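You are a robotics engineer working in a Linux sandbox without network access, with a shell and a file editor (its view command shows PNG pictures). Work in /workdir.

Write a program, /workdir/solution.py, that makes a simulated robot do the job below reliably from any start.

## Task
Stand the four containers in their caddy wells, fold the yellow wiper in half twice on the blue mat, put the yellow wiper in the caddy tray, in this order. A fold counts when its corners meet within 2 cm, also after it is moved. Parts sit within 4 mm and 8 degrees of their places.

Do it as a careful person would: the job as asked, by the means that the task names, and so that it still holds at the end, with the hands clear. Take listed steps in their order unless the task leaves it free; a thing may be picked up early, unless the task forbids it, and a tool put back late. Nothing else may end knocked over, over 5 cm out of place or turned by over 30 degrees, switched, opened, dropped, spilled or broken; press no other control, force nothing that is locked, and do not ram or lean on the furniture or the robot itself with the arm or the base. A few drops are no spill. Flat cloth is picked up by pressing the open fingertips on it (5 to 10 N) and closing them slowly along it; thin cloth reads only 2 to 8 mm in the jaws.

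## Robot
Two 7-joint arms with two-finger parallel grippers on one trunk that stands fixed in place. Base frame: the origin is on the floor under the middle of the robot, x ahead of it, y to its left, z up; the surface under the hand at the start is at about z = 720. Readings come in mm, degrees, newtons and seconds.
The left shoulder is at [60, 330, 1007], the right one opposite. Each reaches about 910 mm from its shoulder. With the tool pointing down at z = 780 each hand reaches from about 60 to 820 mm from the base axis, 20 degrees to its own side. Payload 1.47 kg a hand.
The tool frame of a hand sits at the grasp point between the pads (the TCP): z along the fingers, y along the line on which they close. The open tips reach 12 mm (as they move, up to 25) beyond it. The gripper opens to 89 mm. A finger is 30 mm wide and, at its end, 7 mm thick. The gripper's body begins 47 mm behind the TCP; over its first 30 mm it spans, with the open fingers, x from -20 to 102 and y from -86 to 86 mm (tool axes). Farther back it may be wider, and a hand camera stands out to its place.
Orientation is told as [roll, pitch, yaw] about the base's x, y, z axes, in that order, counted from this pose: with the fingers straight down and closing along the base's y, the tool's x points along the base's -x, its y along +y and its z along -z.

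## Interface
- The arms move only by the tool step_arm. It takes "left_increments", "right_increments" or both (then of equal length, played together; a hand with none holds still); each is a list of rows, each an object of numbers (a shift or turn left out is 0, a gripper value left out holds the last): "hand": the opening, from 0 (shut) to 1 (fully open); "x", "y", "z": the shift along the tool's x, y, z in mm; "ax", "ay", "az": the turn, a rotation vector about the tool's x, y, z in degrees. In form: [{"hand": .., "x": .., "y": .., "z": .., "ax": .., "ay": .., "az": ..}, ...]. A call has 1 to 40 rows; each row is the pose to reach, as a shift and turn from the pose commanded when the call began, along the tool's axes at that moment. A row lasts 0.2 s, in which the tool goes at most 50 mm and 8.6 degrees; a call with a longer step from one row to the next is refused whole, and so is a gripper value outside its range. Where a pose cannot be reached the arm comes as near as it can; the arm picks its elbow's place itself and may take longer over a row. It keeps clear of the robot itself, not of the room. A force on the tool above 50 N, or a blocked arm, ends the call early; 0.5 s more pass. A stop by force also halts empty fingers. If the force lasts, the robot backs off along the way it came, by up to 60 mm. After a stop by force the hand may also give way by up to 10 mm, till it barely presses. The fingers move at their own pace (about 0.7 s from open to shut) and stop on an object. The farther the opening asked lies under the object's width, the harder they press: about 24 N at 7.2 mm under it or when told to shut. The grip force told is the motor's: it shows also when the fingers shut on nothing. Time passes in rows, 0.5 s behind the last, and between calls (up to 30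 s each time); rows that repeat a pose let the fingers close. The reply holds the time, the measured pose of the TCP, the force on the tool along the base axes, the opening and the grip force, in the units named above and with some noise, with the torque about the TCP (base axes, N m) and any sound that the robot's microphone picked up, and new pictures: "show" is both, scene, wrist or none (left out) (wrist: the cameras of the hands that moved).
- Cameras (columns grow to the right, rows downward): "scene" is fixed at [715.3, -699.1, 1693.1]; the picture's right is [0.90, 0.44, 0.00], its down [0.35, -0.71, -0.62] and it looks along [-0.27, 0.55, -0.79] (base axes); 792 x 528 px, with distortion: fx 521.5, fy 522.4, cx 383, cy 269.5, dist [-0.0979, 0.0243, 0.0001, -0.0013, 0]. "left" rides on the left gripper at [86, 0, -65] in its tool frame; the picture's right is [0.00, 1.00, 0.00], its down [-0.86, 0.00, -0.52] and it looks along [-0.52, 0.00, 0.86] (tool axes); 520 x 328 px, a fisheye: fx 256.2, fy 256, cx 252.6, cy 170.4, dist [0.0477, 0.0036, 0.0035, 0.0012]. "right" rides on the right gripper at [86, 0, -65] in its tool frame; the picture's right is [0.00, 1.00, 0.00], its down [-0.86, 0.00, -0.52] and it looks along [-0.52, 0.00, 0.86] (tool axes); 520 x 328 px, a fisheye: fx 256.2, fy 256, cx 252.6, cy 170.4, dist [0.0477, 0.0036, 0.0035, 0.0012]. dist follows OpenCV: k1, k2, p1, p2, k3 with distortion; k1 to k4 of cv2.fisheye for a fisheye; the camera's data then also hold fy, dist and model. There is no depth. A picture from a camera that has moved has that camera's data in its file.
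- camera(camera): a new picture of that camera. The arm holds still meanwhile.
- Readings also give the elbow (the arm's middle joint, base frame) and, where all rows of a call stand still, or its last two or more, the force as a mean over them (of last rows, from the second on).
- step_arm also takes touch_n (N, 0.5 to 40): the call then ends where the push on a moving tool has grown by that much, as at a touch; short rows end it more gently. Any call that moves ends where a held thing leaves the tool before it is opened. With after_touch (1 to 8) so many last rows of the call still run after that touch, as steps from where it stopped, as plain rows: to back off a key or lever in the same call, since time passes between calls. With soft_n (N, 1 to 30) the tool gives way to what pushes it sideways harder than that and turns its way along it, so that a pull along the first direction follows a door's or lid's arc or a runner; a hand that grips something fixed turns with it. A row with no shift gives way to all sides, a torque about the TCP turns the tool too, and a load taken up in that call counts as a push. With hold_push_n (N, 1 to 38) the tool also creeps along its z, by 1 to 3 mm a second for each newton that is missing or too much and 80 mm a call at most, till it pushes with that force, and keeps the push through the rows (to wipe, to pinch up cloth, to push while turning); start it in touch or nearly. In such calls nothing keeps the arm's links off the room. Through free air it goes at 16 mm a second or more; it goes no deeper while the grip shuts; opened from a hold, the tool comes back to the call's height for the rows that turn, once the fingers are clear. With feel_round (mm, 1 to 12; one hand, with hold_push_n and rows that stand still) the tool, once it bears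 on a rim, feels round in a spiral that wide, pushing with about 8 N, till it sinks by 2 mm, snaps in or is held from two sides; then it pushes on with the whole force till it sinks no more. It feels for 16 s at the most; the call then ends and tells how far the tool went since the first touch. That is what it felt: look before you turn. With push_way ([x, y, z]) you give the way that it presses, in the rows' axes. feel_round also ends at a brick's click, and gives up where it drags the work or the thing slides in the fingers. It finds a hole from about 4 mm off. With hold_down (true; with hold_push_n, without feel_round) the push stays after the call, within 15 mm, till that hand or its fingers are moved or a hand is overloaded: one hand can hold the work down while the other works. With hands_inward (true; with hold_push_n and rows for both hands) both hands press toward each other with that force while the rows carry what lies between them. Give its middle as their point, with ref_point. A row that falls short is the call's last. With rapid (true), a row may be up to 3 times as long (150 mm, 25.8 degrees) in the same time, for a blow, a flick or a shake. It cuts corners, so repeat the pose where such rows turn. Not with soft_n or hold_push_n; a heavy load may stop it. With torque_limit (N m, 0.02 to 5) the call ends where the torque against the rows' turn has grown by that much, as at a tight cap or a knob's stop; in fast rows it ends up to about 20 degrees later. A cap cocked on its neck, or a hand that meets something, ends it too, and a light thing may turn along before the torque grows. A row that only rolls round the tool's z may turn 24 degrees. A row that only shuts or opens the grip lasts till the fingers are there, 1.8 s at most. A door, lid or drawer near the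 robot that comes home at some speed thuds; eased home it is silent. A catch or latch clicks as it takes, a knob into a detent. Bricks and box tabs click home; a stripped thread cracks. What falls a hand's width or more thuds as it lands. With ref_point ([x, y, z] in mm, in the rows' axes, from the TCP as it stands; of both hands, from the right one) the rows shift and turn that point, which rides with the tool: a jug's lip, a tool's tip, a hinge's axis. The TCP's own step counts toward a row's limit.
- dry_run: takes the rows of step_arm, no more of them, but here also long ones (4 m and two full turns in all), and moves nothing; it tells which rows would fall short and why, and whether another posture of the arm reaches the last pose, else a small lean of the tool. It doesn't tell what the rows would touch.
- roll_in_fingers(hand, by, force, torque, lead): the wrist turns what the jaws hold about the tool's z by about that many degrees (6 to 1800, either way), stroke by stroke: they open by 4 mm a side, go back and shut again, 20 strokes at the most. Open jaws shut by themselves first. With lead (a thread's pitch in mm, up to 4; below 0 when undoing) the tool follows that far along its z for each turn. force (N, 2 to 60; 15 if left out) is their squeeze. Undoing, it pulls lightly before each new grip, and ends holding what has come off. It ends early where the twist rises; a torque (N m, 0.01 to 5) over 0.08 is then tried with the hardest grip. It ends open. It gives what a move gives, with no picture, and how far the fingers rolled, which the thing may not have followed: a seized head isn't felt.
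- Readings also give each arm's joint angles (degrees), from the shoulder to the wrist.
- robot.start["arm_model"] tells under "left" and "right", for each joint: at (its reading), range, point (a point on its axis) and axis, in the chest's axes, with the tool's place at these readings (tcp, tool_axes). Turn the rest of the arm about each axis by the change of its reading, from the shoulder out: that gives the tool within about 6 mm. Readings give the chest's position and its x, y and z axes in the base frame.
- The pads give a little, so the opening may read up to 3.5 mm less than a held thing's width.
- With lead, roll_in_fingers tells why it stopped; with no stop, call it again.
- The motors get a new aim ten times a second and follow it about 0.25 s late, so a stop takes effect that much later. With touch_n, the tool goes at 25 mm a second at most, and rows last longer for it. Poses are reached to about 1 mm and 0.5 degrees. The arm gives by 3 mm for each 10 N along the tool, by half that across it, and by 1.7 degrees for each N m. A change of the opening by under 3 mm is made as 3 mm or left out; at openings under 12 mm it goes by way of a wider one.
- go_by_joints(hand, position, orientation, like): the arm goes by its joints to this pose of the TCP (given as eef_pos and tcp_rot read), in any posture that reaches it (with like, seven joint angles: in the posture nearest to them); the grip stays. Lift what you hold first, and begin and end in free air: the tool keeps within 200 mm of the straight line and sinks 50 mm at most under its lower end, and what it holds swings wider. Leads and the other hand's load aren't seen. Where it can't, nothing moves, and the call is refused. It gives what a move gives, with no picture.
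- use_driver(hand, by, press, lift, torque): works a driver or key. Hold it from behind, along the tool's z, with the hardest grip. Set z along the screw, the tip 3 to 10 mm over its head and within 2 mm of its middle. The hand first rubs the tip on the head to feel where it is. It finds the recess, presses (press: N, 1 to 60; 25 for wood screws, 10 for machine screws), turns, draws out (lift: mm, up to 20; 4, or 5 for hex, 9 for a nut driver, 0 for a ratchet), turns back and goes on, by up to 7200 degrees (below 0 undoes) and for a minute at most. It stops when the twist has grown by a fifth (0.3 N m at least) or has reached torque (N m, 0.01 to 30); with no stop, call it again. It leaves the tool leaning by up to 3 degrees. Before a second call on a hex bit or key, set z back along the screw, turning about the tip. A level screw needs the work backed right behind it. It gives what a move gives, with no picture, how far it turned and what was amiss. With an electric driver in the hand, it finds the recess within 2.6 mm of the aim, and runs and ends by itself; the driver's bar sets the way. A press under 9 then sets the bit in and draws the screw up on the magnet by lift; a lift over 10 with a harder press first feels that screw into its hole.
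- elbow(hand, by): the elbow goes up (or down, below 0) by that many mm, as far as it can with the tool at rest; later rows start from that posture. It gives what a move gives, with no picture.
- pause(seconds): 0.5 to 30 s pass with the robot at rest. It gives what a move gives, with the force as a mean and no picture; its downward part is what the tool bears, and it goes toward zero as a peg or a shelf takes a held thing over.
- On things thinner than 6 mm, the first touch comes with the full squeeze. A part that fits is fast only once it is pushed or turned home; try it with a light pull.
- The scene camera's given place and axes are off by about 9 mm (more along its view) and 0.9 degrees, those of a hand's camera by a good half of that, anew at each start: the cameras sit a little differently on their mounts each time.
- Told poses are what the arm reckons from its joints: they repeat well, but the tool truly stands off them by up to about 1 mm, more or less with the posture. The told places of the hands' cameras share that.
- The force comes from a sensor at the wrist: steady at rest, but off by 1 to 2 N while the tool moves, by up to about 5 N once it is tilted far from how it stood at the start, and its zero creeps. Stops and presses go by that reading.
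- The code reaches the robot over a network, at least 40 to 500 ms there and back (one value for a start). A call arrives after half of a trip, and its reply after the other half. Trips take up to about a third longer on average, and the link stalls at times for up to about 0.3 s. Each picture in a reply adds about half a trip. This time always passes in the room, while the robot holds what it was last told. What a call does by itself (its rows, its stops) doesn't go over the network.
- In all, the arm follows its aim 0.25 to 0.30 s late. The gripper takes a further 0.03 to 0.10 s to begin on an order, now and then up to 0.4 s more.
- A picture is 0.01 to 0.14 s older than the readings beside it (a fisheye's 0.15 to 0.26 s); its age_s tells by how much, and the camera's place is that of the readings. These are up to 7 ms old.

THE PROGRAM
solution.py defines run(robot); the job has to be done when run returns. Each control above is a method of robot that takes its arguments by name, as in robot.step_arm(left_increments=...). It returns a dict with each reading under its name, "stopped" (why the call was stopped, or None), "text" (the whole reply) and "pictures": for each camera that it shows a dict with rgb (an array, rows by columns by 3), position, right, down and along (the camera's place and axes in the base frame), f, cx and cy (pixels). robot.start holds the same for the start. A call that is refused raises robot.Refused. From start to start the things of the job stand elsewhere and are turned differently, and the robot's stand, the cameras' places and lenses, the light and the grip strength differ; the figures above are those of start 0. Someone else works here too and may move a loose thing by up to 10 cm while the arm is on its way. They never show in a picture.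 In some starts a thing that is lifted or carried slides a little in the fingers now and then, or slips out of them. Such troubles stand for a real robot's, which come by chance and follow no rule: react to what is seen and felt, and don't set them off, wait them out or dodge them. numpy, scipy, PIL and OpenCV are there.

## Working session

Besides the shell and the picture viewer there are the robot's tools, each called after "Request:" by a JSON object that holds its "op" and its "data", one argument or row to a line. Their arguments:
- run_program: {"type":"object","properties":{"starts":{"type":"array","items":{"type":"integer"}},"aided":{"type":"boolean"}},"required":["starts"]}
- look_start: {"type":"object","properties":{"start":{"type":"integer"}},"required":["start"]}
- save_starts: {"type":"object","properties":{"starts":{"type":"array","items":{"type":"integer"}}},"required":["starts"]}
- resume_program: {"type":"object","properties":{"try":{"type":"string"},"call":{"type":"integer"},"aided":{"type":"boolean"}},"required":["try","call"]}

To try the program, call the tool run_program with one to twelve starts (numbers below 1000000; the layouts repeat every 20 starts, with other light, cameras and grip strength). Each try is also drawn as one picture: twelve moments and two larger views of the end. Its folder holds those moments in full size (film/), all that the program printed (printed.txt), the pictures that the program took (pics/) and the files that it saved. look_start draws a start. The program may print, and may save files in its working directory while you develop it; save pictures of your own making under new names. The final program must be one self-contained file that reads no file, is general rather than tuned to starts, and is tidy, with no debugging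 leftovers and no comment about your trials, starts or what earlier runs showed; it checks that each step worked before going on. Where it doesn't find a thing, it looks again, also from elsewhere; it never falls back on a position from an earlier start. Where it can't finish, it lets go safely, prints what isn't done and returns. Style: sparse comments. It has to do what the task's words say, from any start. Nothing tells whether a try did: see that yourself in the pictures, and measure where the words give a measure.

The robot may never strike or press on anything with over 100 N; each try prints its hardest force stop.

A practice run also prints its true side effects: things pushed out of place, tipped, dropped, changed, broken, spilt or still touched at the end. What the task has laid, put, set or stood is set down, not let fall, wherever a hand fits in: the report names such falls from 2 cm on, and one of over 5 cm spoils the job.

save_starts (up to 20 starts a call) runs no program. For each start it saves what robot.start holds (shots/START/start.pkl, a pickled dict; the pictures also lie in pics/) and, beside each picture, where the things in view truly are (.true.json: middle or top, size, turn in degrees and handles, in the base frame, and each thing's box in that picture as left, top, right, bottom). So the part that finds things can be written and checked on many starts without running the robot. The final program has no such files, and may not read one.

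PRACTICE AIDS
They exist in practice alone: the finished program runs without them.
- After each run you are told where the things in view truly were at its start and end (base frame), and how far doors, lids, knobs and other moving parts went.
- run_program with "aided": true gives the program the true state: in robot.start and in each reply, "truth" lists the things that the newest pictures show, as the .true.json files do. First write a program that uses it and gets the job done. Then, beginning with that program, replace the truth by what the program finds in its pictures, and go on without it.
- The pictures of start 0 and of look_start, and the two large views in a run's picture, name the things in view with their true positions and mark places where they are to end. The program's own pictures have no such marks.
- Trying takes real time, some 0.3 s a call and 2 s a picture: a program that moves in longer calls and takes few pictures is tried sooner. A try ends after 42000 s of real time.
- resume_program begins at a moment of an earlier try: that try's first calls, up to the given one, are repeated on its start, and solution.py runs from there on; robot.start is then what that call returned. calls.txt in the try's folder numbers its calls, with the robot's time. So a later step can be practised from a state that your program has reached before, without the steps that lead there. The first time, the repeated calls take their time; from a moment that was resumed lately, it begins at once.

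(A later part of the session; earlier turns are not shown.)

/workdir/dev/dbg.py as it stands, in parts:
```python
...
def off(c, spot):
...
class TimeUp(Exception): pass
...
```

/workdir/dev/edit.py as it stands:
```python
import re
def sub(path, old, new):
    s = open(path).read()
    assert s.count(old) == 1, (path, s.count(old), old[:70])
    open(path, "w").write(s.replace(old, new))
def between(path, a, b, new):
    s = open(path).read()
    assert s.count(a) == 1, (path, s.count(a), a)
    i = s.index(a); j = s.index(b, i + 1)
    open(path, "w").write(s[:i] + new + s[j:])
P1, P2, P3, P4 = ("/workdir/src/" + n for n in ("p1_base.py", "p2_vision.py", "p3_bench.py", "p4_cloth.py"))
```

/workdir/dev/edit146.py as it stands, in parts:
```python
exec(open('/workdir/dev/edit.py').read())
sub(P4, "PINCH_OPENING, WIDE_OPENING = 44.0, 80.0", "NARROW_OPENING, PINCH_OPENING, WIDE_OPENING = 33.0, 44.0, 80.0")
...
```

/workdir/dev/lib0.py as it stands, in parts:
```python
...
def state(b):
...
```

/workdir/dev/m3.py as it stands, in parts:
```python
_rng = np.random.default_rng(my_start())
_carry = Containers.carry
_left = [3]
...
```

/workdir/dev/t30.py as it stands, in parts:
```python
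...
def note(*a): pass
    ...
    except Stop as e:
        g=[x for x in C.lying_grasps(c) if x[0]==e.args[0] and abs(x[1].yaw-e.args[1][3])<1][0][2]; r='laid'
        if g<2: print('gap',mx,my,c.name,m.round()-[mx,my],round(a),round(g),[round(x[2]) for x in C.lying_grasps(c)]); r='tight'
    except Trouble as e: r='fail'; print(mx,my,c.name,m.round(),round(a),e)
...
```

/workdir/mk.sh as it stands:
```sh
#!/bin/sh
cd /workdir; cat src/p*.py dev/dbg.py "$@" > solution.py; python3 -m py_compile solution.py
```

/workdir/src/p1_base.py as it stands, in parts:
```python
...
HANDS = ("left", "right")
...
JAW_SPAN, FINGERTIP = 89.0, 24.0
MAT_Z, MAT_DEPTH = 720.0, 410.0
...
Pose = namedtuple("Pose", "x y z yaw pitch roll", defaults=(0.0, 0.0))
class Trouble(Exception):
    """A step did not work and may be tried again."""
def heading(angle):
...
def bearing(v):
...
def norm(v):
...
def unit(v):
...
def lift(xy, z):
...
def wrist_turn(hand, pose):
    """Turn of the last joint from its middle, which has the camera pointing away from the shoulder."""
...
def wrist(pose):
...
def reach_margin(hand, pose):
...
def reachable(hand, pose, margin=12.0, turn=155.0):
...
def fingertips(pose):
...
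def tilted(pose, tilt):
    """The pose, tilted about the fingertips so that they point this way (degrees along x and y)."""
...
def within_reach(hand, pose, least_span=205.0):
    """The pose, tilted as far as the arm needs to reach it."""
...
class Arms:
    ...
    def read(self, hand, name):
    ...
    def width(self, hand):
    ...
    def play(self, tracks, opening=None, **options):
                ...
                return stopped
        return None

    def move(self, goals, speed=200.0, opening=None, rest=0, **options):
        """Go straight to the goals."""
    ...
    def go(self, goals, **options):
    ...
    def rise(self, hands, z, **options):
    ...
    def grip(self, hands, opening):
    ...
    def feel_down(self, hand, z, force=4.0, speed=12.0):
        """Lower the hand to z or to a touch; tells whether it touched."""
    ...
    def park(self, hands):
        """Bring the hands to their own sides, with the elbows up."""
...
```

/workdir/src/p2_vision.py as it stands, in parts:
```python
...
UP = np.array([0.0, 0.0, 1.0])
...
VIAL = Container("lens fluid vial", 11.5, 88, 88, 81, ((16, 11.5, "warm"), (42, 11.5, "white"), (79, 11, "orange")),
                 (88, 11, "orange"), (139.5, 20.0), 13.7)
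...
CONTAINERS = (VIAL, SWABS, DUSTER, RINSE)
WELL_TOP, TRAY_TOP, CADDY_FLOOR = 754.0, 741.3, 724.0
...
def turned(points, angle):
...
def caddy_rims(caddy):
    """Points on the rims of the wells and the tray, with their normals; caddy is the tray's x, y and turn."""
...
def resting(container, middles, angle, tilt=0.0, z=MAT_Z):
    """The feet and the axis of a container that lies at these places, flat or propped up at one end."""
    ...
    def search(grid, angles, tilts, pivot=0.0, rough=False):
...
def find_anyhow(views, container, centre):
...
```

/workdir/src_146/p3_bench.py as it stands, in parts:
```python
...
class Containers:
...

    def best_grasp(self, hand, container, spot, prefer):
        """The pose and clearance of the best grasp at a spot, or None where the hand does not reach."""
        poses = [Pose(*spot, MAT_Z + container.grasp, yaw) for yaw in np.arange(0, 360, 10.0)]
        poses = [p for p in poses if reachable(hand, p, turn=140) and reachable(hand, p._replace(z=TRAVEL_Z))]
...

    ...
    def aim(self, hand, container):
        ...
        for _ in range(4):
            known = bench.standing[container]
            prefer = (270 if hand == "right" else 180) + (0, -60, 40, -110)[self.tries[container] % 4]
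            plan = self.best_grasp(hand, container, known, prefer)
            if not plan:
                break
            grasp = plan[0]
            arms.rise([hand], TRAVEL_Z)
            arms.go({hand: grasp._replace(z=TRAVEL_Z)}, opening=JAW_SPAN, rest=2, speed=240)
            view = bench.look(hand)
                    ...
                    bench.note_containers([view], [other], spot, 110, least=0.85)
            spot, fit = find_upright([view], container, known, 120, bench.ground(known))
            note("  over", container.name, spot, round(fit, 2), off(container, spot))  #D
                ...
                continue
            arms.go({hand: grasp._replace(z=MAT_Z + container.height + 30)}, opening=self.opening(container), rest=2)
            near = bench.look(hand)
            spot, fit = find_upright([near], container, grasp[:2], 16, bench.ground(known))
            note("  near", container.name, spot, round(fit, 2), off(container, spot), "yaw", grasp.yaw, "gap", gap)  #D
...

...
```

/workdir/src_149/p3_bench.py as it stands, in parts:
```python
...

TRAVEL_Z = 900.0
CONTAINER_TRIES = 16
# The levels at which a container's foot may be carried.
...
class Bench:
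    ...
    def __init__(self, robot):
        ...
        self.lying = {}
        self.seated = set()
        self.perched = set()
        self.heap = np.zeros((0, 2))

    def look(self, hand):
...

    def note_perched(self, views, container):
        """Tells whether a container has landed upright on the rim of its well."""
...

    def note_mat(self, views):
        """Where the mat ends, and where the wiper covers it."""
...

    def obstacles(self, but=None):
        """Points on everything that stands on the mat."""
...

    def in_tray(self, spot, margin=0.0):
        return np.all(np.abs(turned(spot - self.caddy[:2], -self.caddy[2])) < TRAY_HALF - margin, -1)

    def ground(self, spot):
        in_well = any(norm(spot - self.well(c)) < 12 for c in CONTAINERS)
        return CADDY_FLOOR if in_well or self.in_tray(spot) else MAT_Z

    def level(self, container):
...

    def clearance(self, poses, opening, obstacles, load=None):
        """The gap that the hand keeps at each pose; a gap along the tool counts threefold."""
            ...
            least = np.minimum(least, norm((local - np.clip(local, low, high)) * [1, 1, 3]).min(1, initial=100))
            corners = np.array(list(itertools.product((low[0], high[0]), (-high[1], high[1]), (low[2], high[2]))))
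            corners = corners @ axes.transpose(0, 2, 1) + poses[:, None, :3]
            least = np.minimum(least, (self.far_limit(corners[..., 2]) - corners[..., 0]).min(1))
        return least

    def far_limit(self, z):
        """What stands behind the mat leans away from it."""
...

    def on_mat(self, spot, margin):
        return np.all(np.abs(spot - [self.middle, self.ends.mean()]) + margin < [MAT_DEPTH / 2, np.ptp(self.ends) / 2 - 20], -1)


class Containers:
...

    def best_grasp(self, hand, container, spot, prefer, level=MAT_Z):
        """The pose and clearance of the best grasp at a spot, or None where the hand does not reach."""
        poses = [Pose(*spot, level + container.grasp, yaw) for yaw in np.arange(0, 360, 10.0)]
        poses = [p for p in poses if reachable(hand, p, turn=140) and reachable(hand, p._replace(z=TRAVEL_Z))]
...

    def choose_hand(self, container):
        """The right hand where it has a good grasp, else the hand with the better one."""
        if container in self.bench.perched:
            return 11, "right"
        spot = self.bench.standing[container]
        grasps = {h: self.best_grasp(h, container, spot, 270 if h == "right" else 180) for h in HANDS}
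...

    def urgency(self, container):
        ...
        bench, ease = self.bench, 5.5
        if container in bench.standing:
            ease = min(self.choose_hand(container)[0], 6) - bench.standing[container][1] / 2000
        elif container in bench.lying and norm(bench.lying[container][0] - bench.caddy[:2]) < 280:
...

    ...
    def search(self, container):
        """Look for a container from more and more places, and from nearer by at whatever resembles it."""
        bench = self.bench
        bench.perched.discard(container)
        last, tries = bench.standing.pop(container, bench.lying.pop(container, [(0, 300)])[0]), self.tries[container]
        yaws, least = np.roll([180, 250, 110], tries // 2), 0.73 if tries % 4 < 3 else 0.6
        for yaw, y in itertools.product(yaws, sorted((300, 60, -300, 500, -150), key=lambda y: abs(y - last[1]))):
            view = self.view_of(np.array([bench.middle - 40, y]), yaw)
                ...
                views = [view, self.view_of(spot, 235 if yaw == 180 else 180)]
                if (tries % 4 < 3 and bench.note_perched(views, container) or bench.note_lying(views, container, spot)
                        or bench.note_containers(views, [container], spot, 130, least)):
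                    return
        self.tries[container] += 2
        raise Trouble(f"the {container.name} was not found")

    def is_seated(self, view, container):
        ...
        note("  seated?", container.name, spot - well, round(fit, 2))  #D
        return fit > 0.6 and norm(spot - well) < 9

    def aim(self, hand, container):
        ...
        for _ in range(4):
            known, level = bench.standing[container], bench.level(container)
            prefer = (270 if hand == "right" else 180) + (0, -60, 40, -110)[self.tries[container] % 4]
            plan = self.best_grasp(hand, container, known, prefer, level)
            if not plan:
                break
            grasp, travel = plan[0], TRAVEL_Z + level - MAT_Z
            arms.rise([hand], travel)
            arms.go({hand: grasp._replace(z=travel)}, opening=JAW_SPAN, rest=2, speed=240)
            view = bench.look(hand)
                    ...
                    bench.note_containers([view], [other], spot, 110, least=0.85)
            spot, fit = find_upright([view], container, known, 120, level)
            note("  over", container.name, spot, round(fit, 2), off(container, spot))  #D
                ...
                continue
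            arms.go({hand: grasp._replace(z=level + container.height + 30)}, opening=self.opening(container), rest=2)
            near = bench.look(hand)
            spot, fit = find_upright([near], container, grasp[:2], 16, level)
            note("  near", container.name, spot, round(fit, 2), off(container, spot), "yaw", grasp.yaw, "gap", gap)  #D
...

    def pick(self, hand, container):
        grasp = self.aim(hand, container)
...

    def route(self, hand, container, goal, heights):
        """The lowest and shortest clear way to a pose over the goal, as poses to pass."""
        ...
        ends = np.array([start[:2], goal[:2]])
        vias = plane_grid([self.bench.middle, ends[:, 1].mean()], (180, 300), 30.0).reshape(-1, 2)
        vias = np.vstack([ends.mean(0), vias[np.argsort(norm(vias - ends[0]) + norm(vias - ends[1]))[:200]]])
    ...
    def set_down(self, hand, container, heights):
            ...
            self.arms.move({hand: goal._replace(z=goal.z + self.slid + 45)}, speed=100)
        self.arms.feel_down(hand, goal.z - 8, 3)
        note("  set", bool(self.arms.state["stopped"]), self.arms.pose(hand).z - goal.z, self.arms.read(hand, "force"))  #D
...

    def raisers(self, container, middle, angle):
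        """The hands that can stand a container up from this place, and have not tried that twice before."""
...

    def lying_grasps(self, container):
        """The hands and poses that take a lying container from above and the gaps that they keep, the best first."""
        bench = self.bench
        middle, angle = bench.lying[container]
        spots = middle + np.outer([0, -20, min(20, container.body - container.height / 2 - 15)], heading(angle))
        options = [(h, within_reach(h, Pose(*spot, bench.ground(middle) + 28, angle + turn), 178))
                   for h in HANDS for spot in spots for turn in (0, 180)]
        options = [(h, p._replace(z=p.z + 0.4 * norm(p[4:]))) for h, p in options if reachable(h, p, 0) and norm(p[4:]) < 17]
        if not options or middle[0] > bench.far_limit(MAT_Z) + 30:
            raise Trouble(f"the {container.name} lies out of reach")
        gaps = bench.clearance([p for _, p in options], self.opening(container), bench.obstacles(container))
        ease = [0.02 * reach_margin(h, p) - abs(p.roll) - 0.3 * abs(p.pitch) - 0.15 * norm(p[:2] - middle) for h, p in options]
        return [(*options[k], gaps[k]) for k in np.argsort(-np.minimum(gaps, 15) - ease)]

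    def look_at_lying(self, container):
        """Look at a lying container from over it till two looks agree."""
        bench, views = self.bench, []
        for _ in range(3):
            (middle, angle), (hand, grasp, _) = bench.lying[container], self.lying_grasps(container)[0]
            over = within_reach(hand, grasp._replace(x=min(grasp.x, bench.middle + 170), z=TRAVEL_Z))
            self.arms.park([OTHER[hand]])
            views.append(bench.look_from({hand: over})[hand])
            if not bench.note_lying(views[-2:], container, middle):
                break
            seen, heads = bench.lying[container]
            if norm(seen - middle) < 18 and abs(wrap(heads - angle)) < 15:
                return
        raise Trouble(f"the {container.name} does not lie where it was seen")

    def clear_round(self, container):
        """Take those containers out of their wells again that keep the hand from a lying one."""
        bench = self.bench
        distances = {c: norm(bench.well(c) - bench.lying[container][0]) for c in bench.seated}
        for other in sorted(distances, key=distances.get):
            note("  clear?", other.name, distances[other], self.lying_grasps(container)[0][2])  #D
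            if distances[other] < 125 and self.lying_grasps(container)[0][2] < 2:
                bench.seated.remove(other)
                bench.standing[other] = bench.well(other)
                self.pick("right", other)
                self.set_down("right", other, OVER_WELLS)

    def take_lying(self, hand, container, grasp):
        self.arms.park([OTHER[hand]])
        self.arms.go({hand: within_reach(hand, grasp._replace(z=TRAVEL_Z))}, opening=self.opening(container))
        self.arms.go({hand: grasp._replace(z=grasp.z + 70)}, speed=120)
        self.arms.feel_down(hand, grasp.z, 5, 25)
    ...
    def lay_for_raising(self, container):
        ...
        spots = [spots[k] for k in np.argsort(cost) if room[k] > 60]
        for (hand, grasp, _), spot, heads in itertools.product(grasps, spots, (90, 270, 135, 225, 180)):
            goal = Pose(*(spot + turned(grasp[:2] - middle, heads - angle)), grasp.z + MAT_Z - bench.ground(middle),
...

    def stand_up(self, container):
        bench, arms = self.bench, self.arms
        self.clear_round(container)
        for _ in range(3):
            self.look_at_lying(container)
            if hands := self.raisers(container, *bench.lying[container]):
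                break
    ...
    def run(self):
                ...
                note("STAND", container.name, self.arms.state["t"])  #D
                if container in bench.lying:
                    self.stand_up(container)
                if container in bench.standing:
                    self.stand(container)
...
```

```bash
cd /workdir && cat > /tmp/e4.py <<'E'
exec(open('/workdir/dev/edit.py').read())
sub(P3, "TRAVEL_Z = 900.0\n", "TRAVEL_Z, HIGH_TRAVEL_Z = 900.0, 965.0\n")
sub(P3, '''        self.seated = set()
        self.perched = set()
''', '''        self.seated = set()
        # The foot and axis of those standing or lying containers that have fallen on or against the wells.
        self.propped = {}
''')
between(P3, "    def note_perched(", "    def note_mat(", '''    def note_propped(self, views, container):
        foot, axis, fit = find_anyhow(views, container, self.well(VIAL))
        middle = (foot + axis * container.height / 2)[:2]
        note("  propped?", container.name, foot, axis * 100, fit, off(container, middle))  #D
        if fit < 1.45 or self.from_wells(middle) > 68:
            return False
        self.propped[container] = foot, axis
        if axis[2] > 0.68:
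            self.standing[container] = middle
        else:
            self.lying[container] = middle, bearing(axis)
        return True

''')
between(P3, "    def obstacles(", "    def in_tray(", '''    def rest(self, container):
        """The foot and axis of a container."""
        if container in self.propped:
            return self.propped[container]
        if container in self.lying:
            return resting(container, *self.lying[container], z=self.ground(self.lying[container][0]))
        if container in self.standing:
            return lift(self.standing[container], MAT_Z), UP
        return lift(self.well(container), CADDY_FLOOR), UP

    def obstacles(self, but=None):
        """Points on everything that stands on the mat."""
        found = [container_points(c, *self.rest(c)) for c in {*self.standing, *self.lying, *self.seated} - {but}]
        return np.concatenate([lift(self.heap, MAT_Z + 53), caddy_rims(self.caddy)[0], *found])

    def from_wells(self, spot):
        return min(norm(spot - self.well(c)) for c in CONTAINERS)

''')
between(P3, "    def ground(", "    def clearance(", '''    def ground(self, spot):
        return CADDY_FLOOR if self.from_wells(spot) < 12 or self.in_tray(spot) else MAT_Z

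''')
sub(P3, '''            corners = np.array(list(itertools.product((low[0], high[0]), (-high[1], high[1]), (low[2], high[2]))))
            corners = corners @ axes.transpose(0, 2, 1) + poses[:, None, :3]
            least = np.minimum(least, (self.far_limit(corners[..., 2]) - corners[..., 0]).min(1))
''', '''            edges = itertools.product((low[0], high[0]), np.linspace(-high[1], high[1], 5), (low[2], high[2]))
            edges = np.array(list(edges)) @ axes.transpose(0, 2, 1) + poses[:, None, :3]
            least = np.minimum(least, self.room_behind(edges).min(1))
''')
between(P3, "    def far_limit(", "    def on_mat(", '''    def room_behind(self, points):
        """What stands behind the mat leans away from it, and ends beside the caddy."""
        x, y, z = np.moveaxis(points, -1, 0)
        return self.middle + MAT_DEPTH / 2 + np.where(y > self.caddy[1] + 65, 8 + 0.33 * (z - MAT_Z), 215) - x

''')
# aim without levels
sub(P3, "spot, prefer, level=MAT_Z):", "spot, prefer):")
sub(P3, "Pose(*spot, level + container.grasp, yaw)", "Pose(*spot, MAT_Z + container.grasp, yaw)")
sub(P3, '''        if container in self.bench.perched:
            return 11, "right"
''', '')
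sub(P3, '''            known, level = bench.standing[container], bench.level(container)
''', '''            known = bench.standing[container]
''')
sub(P3, "known, prefer, level)", "known, prefer)")
sub(P3, '''            grasp, travel = plan[0], TRAVEL_Z + level - MAT_Z
            arms.rise([hand], travel)
            arms.go({hand: grasp._replace(z=travel)}, opening''', '''            grasp = plan[0]
            arms.rise([hand], TRAVEL_Z)
            arms.go({hand: grasp._replace(z=TRAVEL_Z)}, opening''')
sub(P3, "container, known, 120, level)", "container, known, 120, bench.ground(known))")
sub(P3, "grasp._replace(z=level + container.height + 30)", "grasp._replace(z=MAT_Z + container.height + 30)")
sub(P3, "container, grasp[:2], 16, level)", "container, grasp[:2], 16, bench.ground(known))")
sub(P3, '''        if container in bench.standing:
            ease = min(''', '''        if container in bench.propped:
            ease = 8
        elif container in bench.standing:
            ease = min(''')
sub(P3, "        bench.perched.discard(container)\n        last,", "        bench.propped.pop(container, None)\n        last,")
between(P3, '''                if (tries % 4 < 3 and bench.note_perched''', '''        self.tries[container] += 2''', '''                if tries % 4 < 3 and bench.from_wells(spot) < 140:
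                    around = [bench.look_at_caddy((130, y), 180 + y) for y in (90, -90)]
                    if all(self.is_seated(v, container) for v in around):
                        bench.seated.add(container)
                    if container in bench.seated or bench.note_propped(around + views[1:], container):
                        return
                if bench.note_lying(views, container, spot) or bench.note_containers(views, [container], spot, 130, least):
                    return
''')
sub(P3, "        return fit > 0.6 and norm(spot - well) < 9", "        return norm(spot - well) < min(9, 30 * (fit - 0.55))")
between(P3, "    def pick(", "    def route(", '''    def close_on(self, hand, container, grasp):
        if self.arms.move({hand: grasp}, speed=25, touch_n=5):
            raise Trouble(f"the hand met something over the {container.name}")
        self.arms.grip([hand], 2 * container.radius - 9)
        note("  grip", hand, self.arms.width(hand), self.arms.read(hand, "gripper_force"), self.arms.read(hand, "force"))  #D
        if not self.holds(hand, container):
            raise Trouble(f"the {container.name} is not in the fingers")
        self.gripped, self.slid = self.bands(hand, container), 0

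    def pick(self, hand, container):
        grasp = self.aim(hand, container)
        self.arms.go({hand: grasp._replace(z=self.arms.pose(hand).z)})
        self.close_on(hand, container, grasp)

''')
sub(P3, '''ends[:, 1].mean()], (180, 300), 30.0)''', '''ends[:, 1].mean()], (180, np.ptp(ends[:, 1]) / 2 + 120), 30.0)''')
sub(P3, "[:200]]", "[:280]]")
sub(P3, "        self.arms.feel_down(hand, goal.z - 8, 3)", "        self.arms.feel_down(hand, goal.z - 12, 3)")
between(P3, "    def lying_grasps(", "    def look_at_lying(", '''    def lying_grasps(self, container):
        """The hands and poses that take a lying container from above and the gaps that they keep, the best first."""
        bench, options = self.bench, []
        (middle, angle), (foot, axis) = bench.lying[container], bench.rest(container)
        lengths = np.minimum(container.height / 2 + np.array([0, -20, 20]), container.body - 15)
        for hand, length, turn, lean in itertools.product(HANDS, lengths, (0, 180), (0, -25, 25)):
            x, y, z = foot + length * axis
            pose = Pose(x, y, max(z + 3, bench.ground(middle) + 28), angle + turn)
            pose = within_reach(hand, tilted(pose, lean * heading(angle)), 178)
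            if reachable(hand, pose, 0) and abs(pose.roll) < 17 and abs(pose.pitch) < 30 and wrist(pose)[0] > 170:
                options.append((hand, pose._replace(z=pose.z + 0.4 * abs(pose.roll) + 0.27 * abs(pose.pitch))))
        gaps = bench.clearance([p for _, p in options], self.opening(container), bench.obstacles(container)) if options else []
        if max(gaps, default=-100) < -45:
            raise Trouble(f"the {container.name} lies out of reach")
        ease = [0.02 * min(reach_margin(h, p), 150) - abs(p.roll) - 0.3 * abs(p.pitch) - 0.15 * norm(fingertips(p)[:2] - middle)
                for h, p in options]
        return [(*options[k], gaps[k]) for k in np.argsort(-np.minimum(gaps, 15) - ease) if gaps[k] > min(max(gaps), 5) - 10]

    def leaning_grasp(self, container):
        """The right hand's pose along the axis of a container at the wells, and the gap that it keeps."""
        foot, axis = self.bench.rest(container)
        lean = -np.degrees(np.arccos(axis[2])) * unit(axis[:2])
        poses = [Pose(*(foot + container.grasp * axis), *tilted(Pose(0, 0, 0, yaw), lean)[3:]) for yaw in range(0, 360, 10)]
        poses = [p for p in poses if reachable("right", p, turn=130)]
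        if not poses:
            raise Trouble(f"the {container.name} leans out of reach")
        gaps = self.bench.clearance(poses, self.opening(container), self.bench.obstacles(container))
        best = np.argmax(np.minimum(gaps, 22) - [0.2 * abs(p.roll) + 0.02 * abs(wrist_turn("right", p)) for p in poses])
        return poses[best], gaps[best]

    def lift_out(self, container):
        """Draw a container that stands or leans at the wells out along its axis, and stand it on the mat."""
        bench, arms = self.bench, self.arms
        grasp, axis = self.leaning_grasp(container)[0], bench.rest(container)[1]
        back = Pose(*(grasp[:3] + 60 * axis), *grasp[3:])
        over = within_reach("right", back._replace(z=HIGH_TRAVEL_Z))
        arms.park(["left"])
        arms.rise(["right"], HIGH_TRAVEL_Z)
        for pose in (over, within_reach("right", back)):
            arms.go({"right": pose}, speed=150, opening=self.opening(container))
        self.close_on("right", container, grasp)
        bench.seated.discard(container)
        bench.propped.pop(container, None)
        bench.standing[container] = np.array(over[:2])
        if axis is not UP:
            for pose in (within_reach("right", back), over, over._replace(x=min(over.x, 740), pitch=0, roll=0)):
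                arms.go({"right": pose}, speed=80)
        self.set_down("right", container, OVER_WELLS)

''')
between(P3, "    def clear_round(", "    def take_lying(", '''    def is_hemmed_in(self, container):
        if container in self.bench.lying:
            return self.lying_grasps(container)[0][2] < 2
        return container in self.bench.propped and self.leaning_grasp(container)[1] < 2

    def clear_round(self, container):
        """Take those containers out of their wells again that keep the hand from a fallen one."""
        bench = self.bench
        foot, axis = bench.rest(container)
        distances = {c: norm(bench.well(c) - (foot + axis * container.height / 2)[:2]) for c in bench.seated}
        for other in sorted(distances, key=distances.get):
            if distances[other] < 125 and self.is_hemmed_in(container):
                note("  CLEAR", other.name, distances[other])  #D
                self.lift_out(other)
                self.search(container)

''')
sub(P3, '''        self.arms.go({hand: within_reach(hand, grasp._replace(z=TRAVEL_Z))}, opening=self.opening(container))
''', '''        self.arms.rise([hand], grasp.z + 150)
        self.arms.go({hand: within_reach(hand, grasp._replace(z=grasp.z + 150))}, opening=self.opening(container))
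''')
between(P3, "        for (hand, grasp, _), spot, heads in itertools.product(grasps", "    def stand_up(", '''        tilt = np.degrees(np.arcsin(bench.rest(container)[1][2]))
        for (hand, grasp, _), slack, spot, heads in itertools.product(grasps[:12], (10, 0), spots, (90, 270, 135, 225, 180)):
            pitch = np.clip(grasp.pitch + tilt * heading(grasp.yaw - angle)[0], -30, 30)
            goal = Pose(*(spot + turned(grasp[:2] - middle, heads - angle)), grasp.z + MAT_Z - bench.ground(middle),
                        grasp.yaw + heads - angle, pitch, grasp.roll)
            if (reachable(hand, goal) and reachable(hand, goal._replace(z=TRAVEL_Z))
                    and self.raisers(container, spot, heads, slack)
                    and bench.clearance([goal], JAW_SPAN, bench.obstacles(container))[0] > 15):
                break
        else:
            raise Trouble(f"there is no room to stand the {container.name} up")
        note("  LAY", hand, np.array(grasp), _, np.array(goal), slack)  #D
        self.take_lying(hand, container, grasp)
        high = grasp.z + 150
        for pose in (self.arms.pose(hand)._replace(z=high), goal._replace(z=high), goal._replace(z=goal.z + 25)):
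            self.arms.go({hand: within_reach(hand, pose, 170)}, speed=130)
        self.arms.feel_down(hand, MAT_Z + 24, 3)
        self.let_go(hand, container)
        bench.propped.pop(container, None)
        bench.lying[container] = spot, heads

''')
sub(P3, '''        self.clear_round(container)
        for _ in range(3):''', '''        if container in bench.propped:
            self.lay_for_raising(container)
        for _ in range(3):''')
between(P3, "    def raisers(", "    def lying_grasps(", '''    def raisers(self, container, middle, angle, slack=0):
        """The hands that can stand a container up from this place, and have not tried that twice before."""
        bench, poses = self.bench, self.raising(container, middle, angle)
        hands = [h for h in HANDS if np.sum(norm(self.raised_at[h] - middle) < 40 + slack) < 2
                 and all(reachable(h, p, 30 + slack, 125 - slack / 2) for p in poses + [poses[0]._replace(z=TRAVEL_Z)])]
        has_room = (hands and not bench.in_tray(middle, -60 - slack) and bench.on_mat(np.array(poses[0][:2]), 40 + slack)
                    and min(wrist(p)[0] for p in poses) > 200 + slack
                    and bench.clearance(poses, JAW_SPAN, bench.obstacles(container)).min() > 15 + slack)
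        return sorted(hands, key=lambda h: -min(reach_margin(h, p) for p in poses)) if has_room else []

''')
sub(P3, '''        bench = self.bench
        if self.choose_hand(container)[1] == "left":
''', '''        bench = self.bench
        if container in bench.propped:
            self.lift_out(container)
        if self.choose_hand(container)[1] == "left":
''')
sub(P3, '''                if container in bench.lying:
                    self.stand_up(container)
''', '''                self.clear_round(container)
                if container in bench.lying:
                    self.stand_up(container)
''')
E
python3 /tmp/e4.py && ./mk.sh dev/m3.py && grep -n "far_limit\|perched\|\.level(" src/*.py; sed -i 's/g=\[x for x in C.lying_grasps(c) if x\[0\]==e.args\[0\] and abs(x\[1\].yaw-e.args\[1\]\[3\])<1\]\[0\]\[2\]/g=[x for x in C.lying_grasps(c) if x[0]==e.args[0] and norm(np.array(x[1])-e.args[1])<1.5][0][2]/; s/\[round(x\[2\]) for x in C.lying_grasps(c)\]/[round(x[2]) for x in C.lying_grasps(c)][:8]/' dev/t30.py; (timeout 500 python3 dev/t30.py 1 > /tmp/a.txt 2>&1 & timeout 500 python3 dev/t30.py 2 > /tmp/b.txt 2>&1; wait); cat /tmp/a.txt /tmp/b.txt
```

```text
gap 480 20 swab canister [ 170. -211.] 152 -1 [-1, 0, 0, 0, 0, 0, 0, -1]
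gap 480 20 duster can [ -62. -233.] 346 0 [0, 0, 0, 0, 0, 0, 0, 0]
gap 430 -80 lens fluid vial [179. 308.] 285 -14 [-14, -14, -5, -5, -13, -13]
gap 480 70 swab canister [175. 164.] 100 -14 [-14, -14, -17, -17, -22, -22, -21, -21]
gap 480 70 lens fluid vial [   5. -268.] 255 0 [0, 0, 0, 0, 0, 0, 0, 0]
gap 480 -30 swab canister [   1. -246.] 257 0 [0, 0, 0, 0, 0, 0, 0, 0]
gap 480 -30 lens fluid vial [110.   2.] 81 0 [0, 0, 0, 0, 0, 0, 0, 0]
gap 480 -30 duster can [ 163. -299.] 261 0 [0, 0, 0, 0, 0, 0, 1, 1]
gap 480 -30 lens fluid vial [183. 260.] 299 -2 [-2, -2, -12, -12]
gap 430 20 duster can [ 182. -148.] 91 -6 [-6, -6, -8, -8]
gap 580 -80 duster can [ -18. -287.] 289 1 [1, 1, 1, 1, 0, 0, 1, 1]
gap 580 -80 swab canister [  -3. -386.] 3 0 [0, 0, 0, 0, 0, 0, 0, 0]
gap 580 -80 rinse bottle [ -17. -293.] 77 0 [0, 0, 0, 0, 0, 0, 0, 0]
gap 580 -80 duster can [-115. -307.] 91 2 [2, 2, 2, 2, 2, 2, 2, 2]
gap 630 -30 lens fluid vial [181. 360.] 298 -1 [-1, -1, -5, -5, -11, -11, -11, -11]
gap 430 70 swab canister [  -1. -349.] 82 0 [0, 0, 0, 0, 0, 0, 0, 0]
gap 530 -30 rinse bottle [ -38. -383.] 173 0 [0, 0, 0, 0, 0, 0, 0, 0]
gap 530 -30 lens fluid vial [   3. -281.] 256 0 [0, 0, 0, 0, 0, 0, 0, 0]
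gap 430 -130 rinse bottle [ -43. -387.] 342 0 [0, 0, 0, 0, 0, 0, 0, 0]
Counter({'laid': 131, 'tight': 19, 'direct': 18}) 0.7163417339324951
gap 480 20 rinse bottle [-26. 190.] 152 0 [0, 0, 0, 0, 0, 0, 0, 0]
gap 480 20 duster can [183. -61.] 115 -7 [-7, -7, -7, -7, -16, -16, -16, -16]
gap 430 -80 rinse bottle [  -6. -300.] 257 0 [0, 0, 0, 0, 0, 0, 0, 0]
gap 430 -80 duster can [  75. -463.] 169 0 [0, 0, 0, 0, 0, 0, 0, 0]
gap 430 -80 rinse bottle [175. 236.] 266 -3 [-3, -3]
gap 480 -80 duster can [ -21. -382.] 196 0 [0, 0, 0, 0, 0, 0, 0, 0]
gap 480 70 rinse bottle [ 190. -216.] 265 -21 [-21, -21, -20, -20, -26, -26]
gap 480 70 duster can [-124. -285.] 285 0 [0, 0, 0, 0, 0, 0, 0, 0]
gap 480 -30 rinse bottle [-122. -356.] 93 0 [0, 0, 0, 0, 0, 0, 0, 0]
gap 430 20 duster can [185. 134.] 62 -6 [-6, -6, -6, -7, -15, -15, -15, -12]
gap 580 -80 lens fluid vial [   3. -301.] 76 0 [0, 0, 0, 0, 0, 0, 0, 0]
gap 630 -30 rinse bottle [119.  36.] 309 0 [0, 0, 0, 0, 0, 0, 0, 0]
gap 630 -30 swab canister [ -22. -387.] 1 0 [0, 0, 0, 0, 0, 0, 0, 0]
gap 430 70 rinse bottle [ 11. 162.] 168 0 [0, 0, 0, 0, 0, 0, 0, 0]
gap 430 70 rinse bottle [-115. -470.] 354 0 [0, 0, 0, 0, 0, 0, 0, 0]
gap 430 70 swab canister [   6. -292.] 110 0 [0, 0, 0, 0, 0, 0, 0, 0]
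gap 530 -30 rinse bottle [ -98. -379.] 181 0 [0, 0, 0, 0, 0, 0, 0, 0]
gap 530 -30 rinse bottle [ -30. -372.] 154 0 [0, 0, 0, 6, 3, 0, 0, 0]
gap 430 -130 rinse bottle [-118. -249.] 107 0 [0, 0, 0, 0, 0, 0, 0, 0]
gap 430 -130 rinse bottle [168. 257.] 258 -8 [-8, -8, -9, -9, -8, -8, -9, -9]
Counter({'laid': 139, 'tight': 20, 'direct': 9}) 0.8257789611816406
```

```bash
cd /workdir && cat > /tmp/e5.py <<'E'
exec(open('/workdir/dev/edit.py').read())
sub(P3, '''        gaps = bench.clearance([p for _, p in options], self.opening(container), bench.obstacles(container)) if options else []
''', '''        gaps = self.gaps([p for _, p in options], container) if options else []
''')
sub(P3, '''            raise Trouble(f"the {container.name} leans out of reach")
        gaps = self.bench.clearance(poses, self.opening(container), self.bench.obstacles(container))
''', '''            raise Trouble(f"the {container.name} leans out of reach")
        gaps = self.gaps(poses, container)
''')
sub(P3, '''            return None
        gaps = self.bench.clearance(poses, self.opening(container), self.bench.obstacles(container))
''', '''            return None
        gaps = self.gaps(poses, container)
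''')
sub(P3, '''    def best_grasp(''', '''    def gaps(self, grasps, container):
        """The gap that the open hand keeps in each grasp; a low rim under the fingertips still counts as a small gap."""
        obstacles = self.bench.obstacles(container)
        tall, every = (self.bench.clearance(grasps, self.opening(container), obstacles[obstacles[:, 2] > z]) for z in (WELL_TOP, 0))
        return np.minimum(tall, every + 3)

    def best_grasp(''')
E
python3 /tmp/e5.py && cat > dev/m4.py <<'E'
_left[0] = 1
_carry2 = Containers.carry
_perch = list(_rng.permutation(4)[:2])
def carry2(self, hand, container, goal, heights):
    k = CONTAINERS.index(container)
    if hand == "right" and heights is OVER_WELLS and k in _perch and self.bench.from_wells(np.array(goal[:2])) < 5:
        _perch.remove(k)
        d = _rng.uniform(5, 18) * heading(_rng.uniform(0, 360))
        goal = goal._replace(x=goal.x + d[0], y=goal.y + d[1])
        _carry(self, hand, container, goal, heights)
        self.arms.grip([hand], 2 * container.radius + 8)
        raise Trouble("test perch %s" % d.round())
    _carry2(self, hand, container, goal, heights)
Containers.carry = carry2
_eh = Containers.empty_hands
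def eh(self):
    _eh(self)
    if self.arms.state["t"] > 1100: raise TimeUp()
Containers.empty_hands = eh
E
./mk.sh dev/m3.py dev/m4.py
```

```text
(no output)
```

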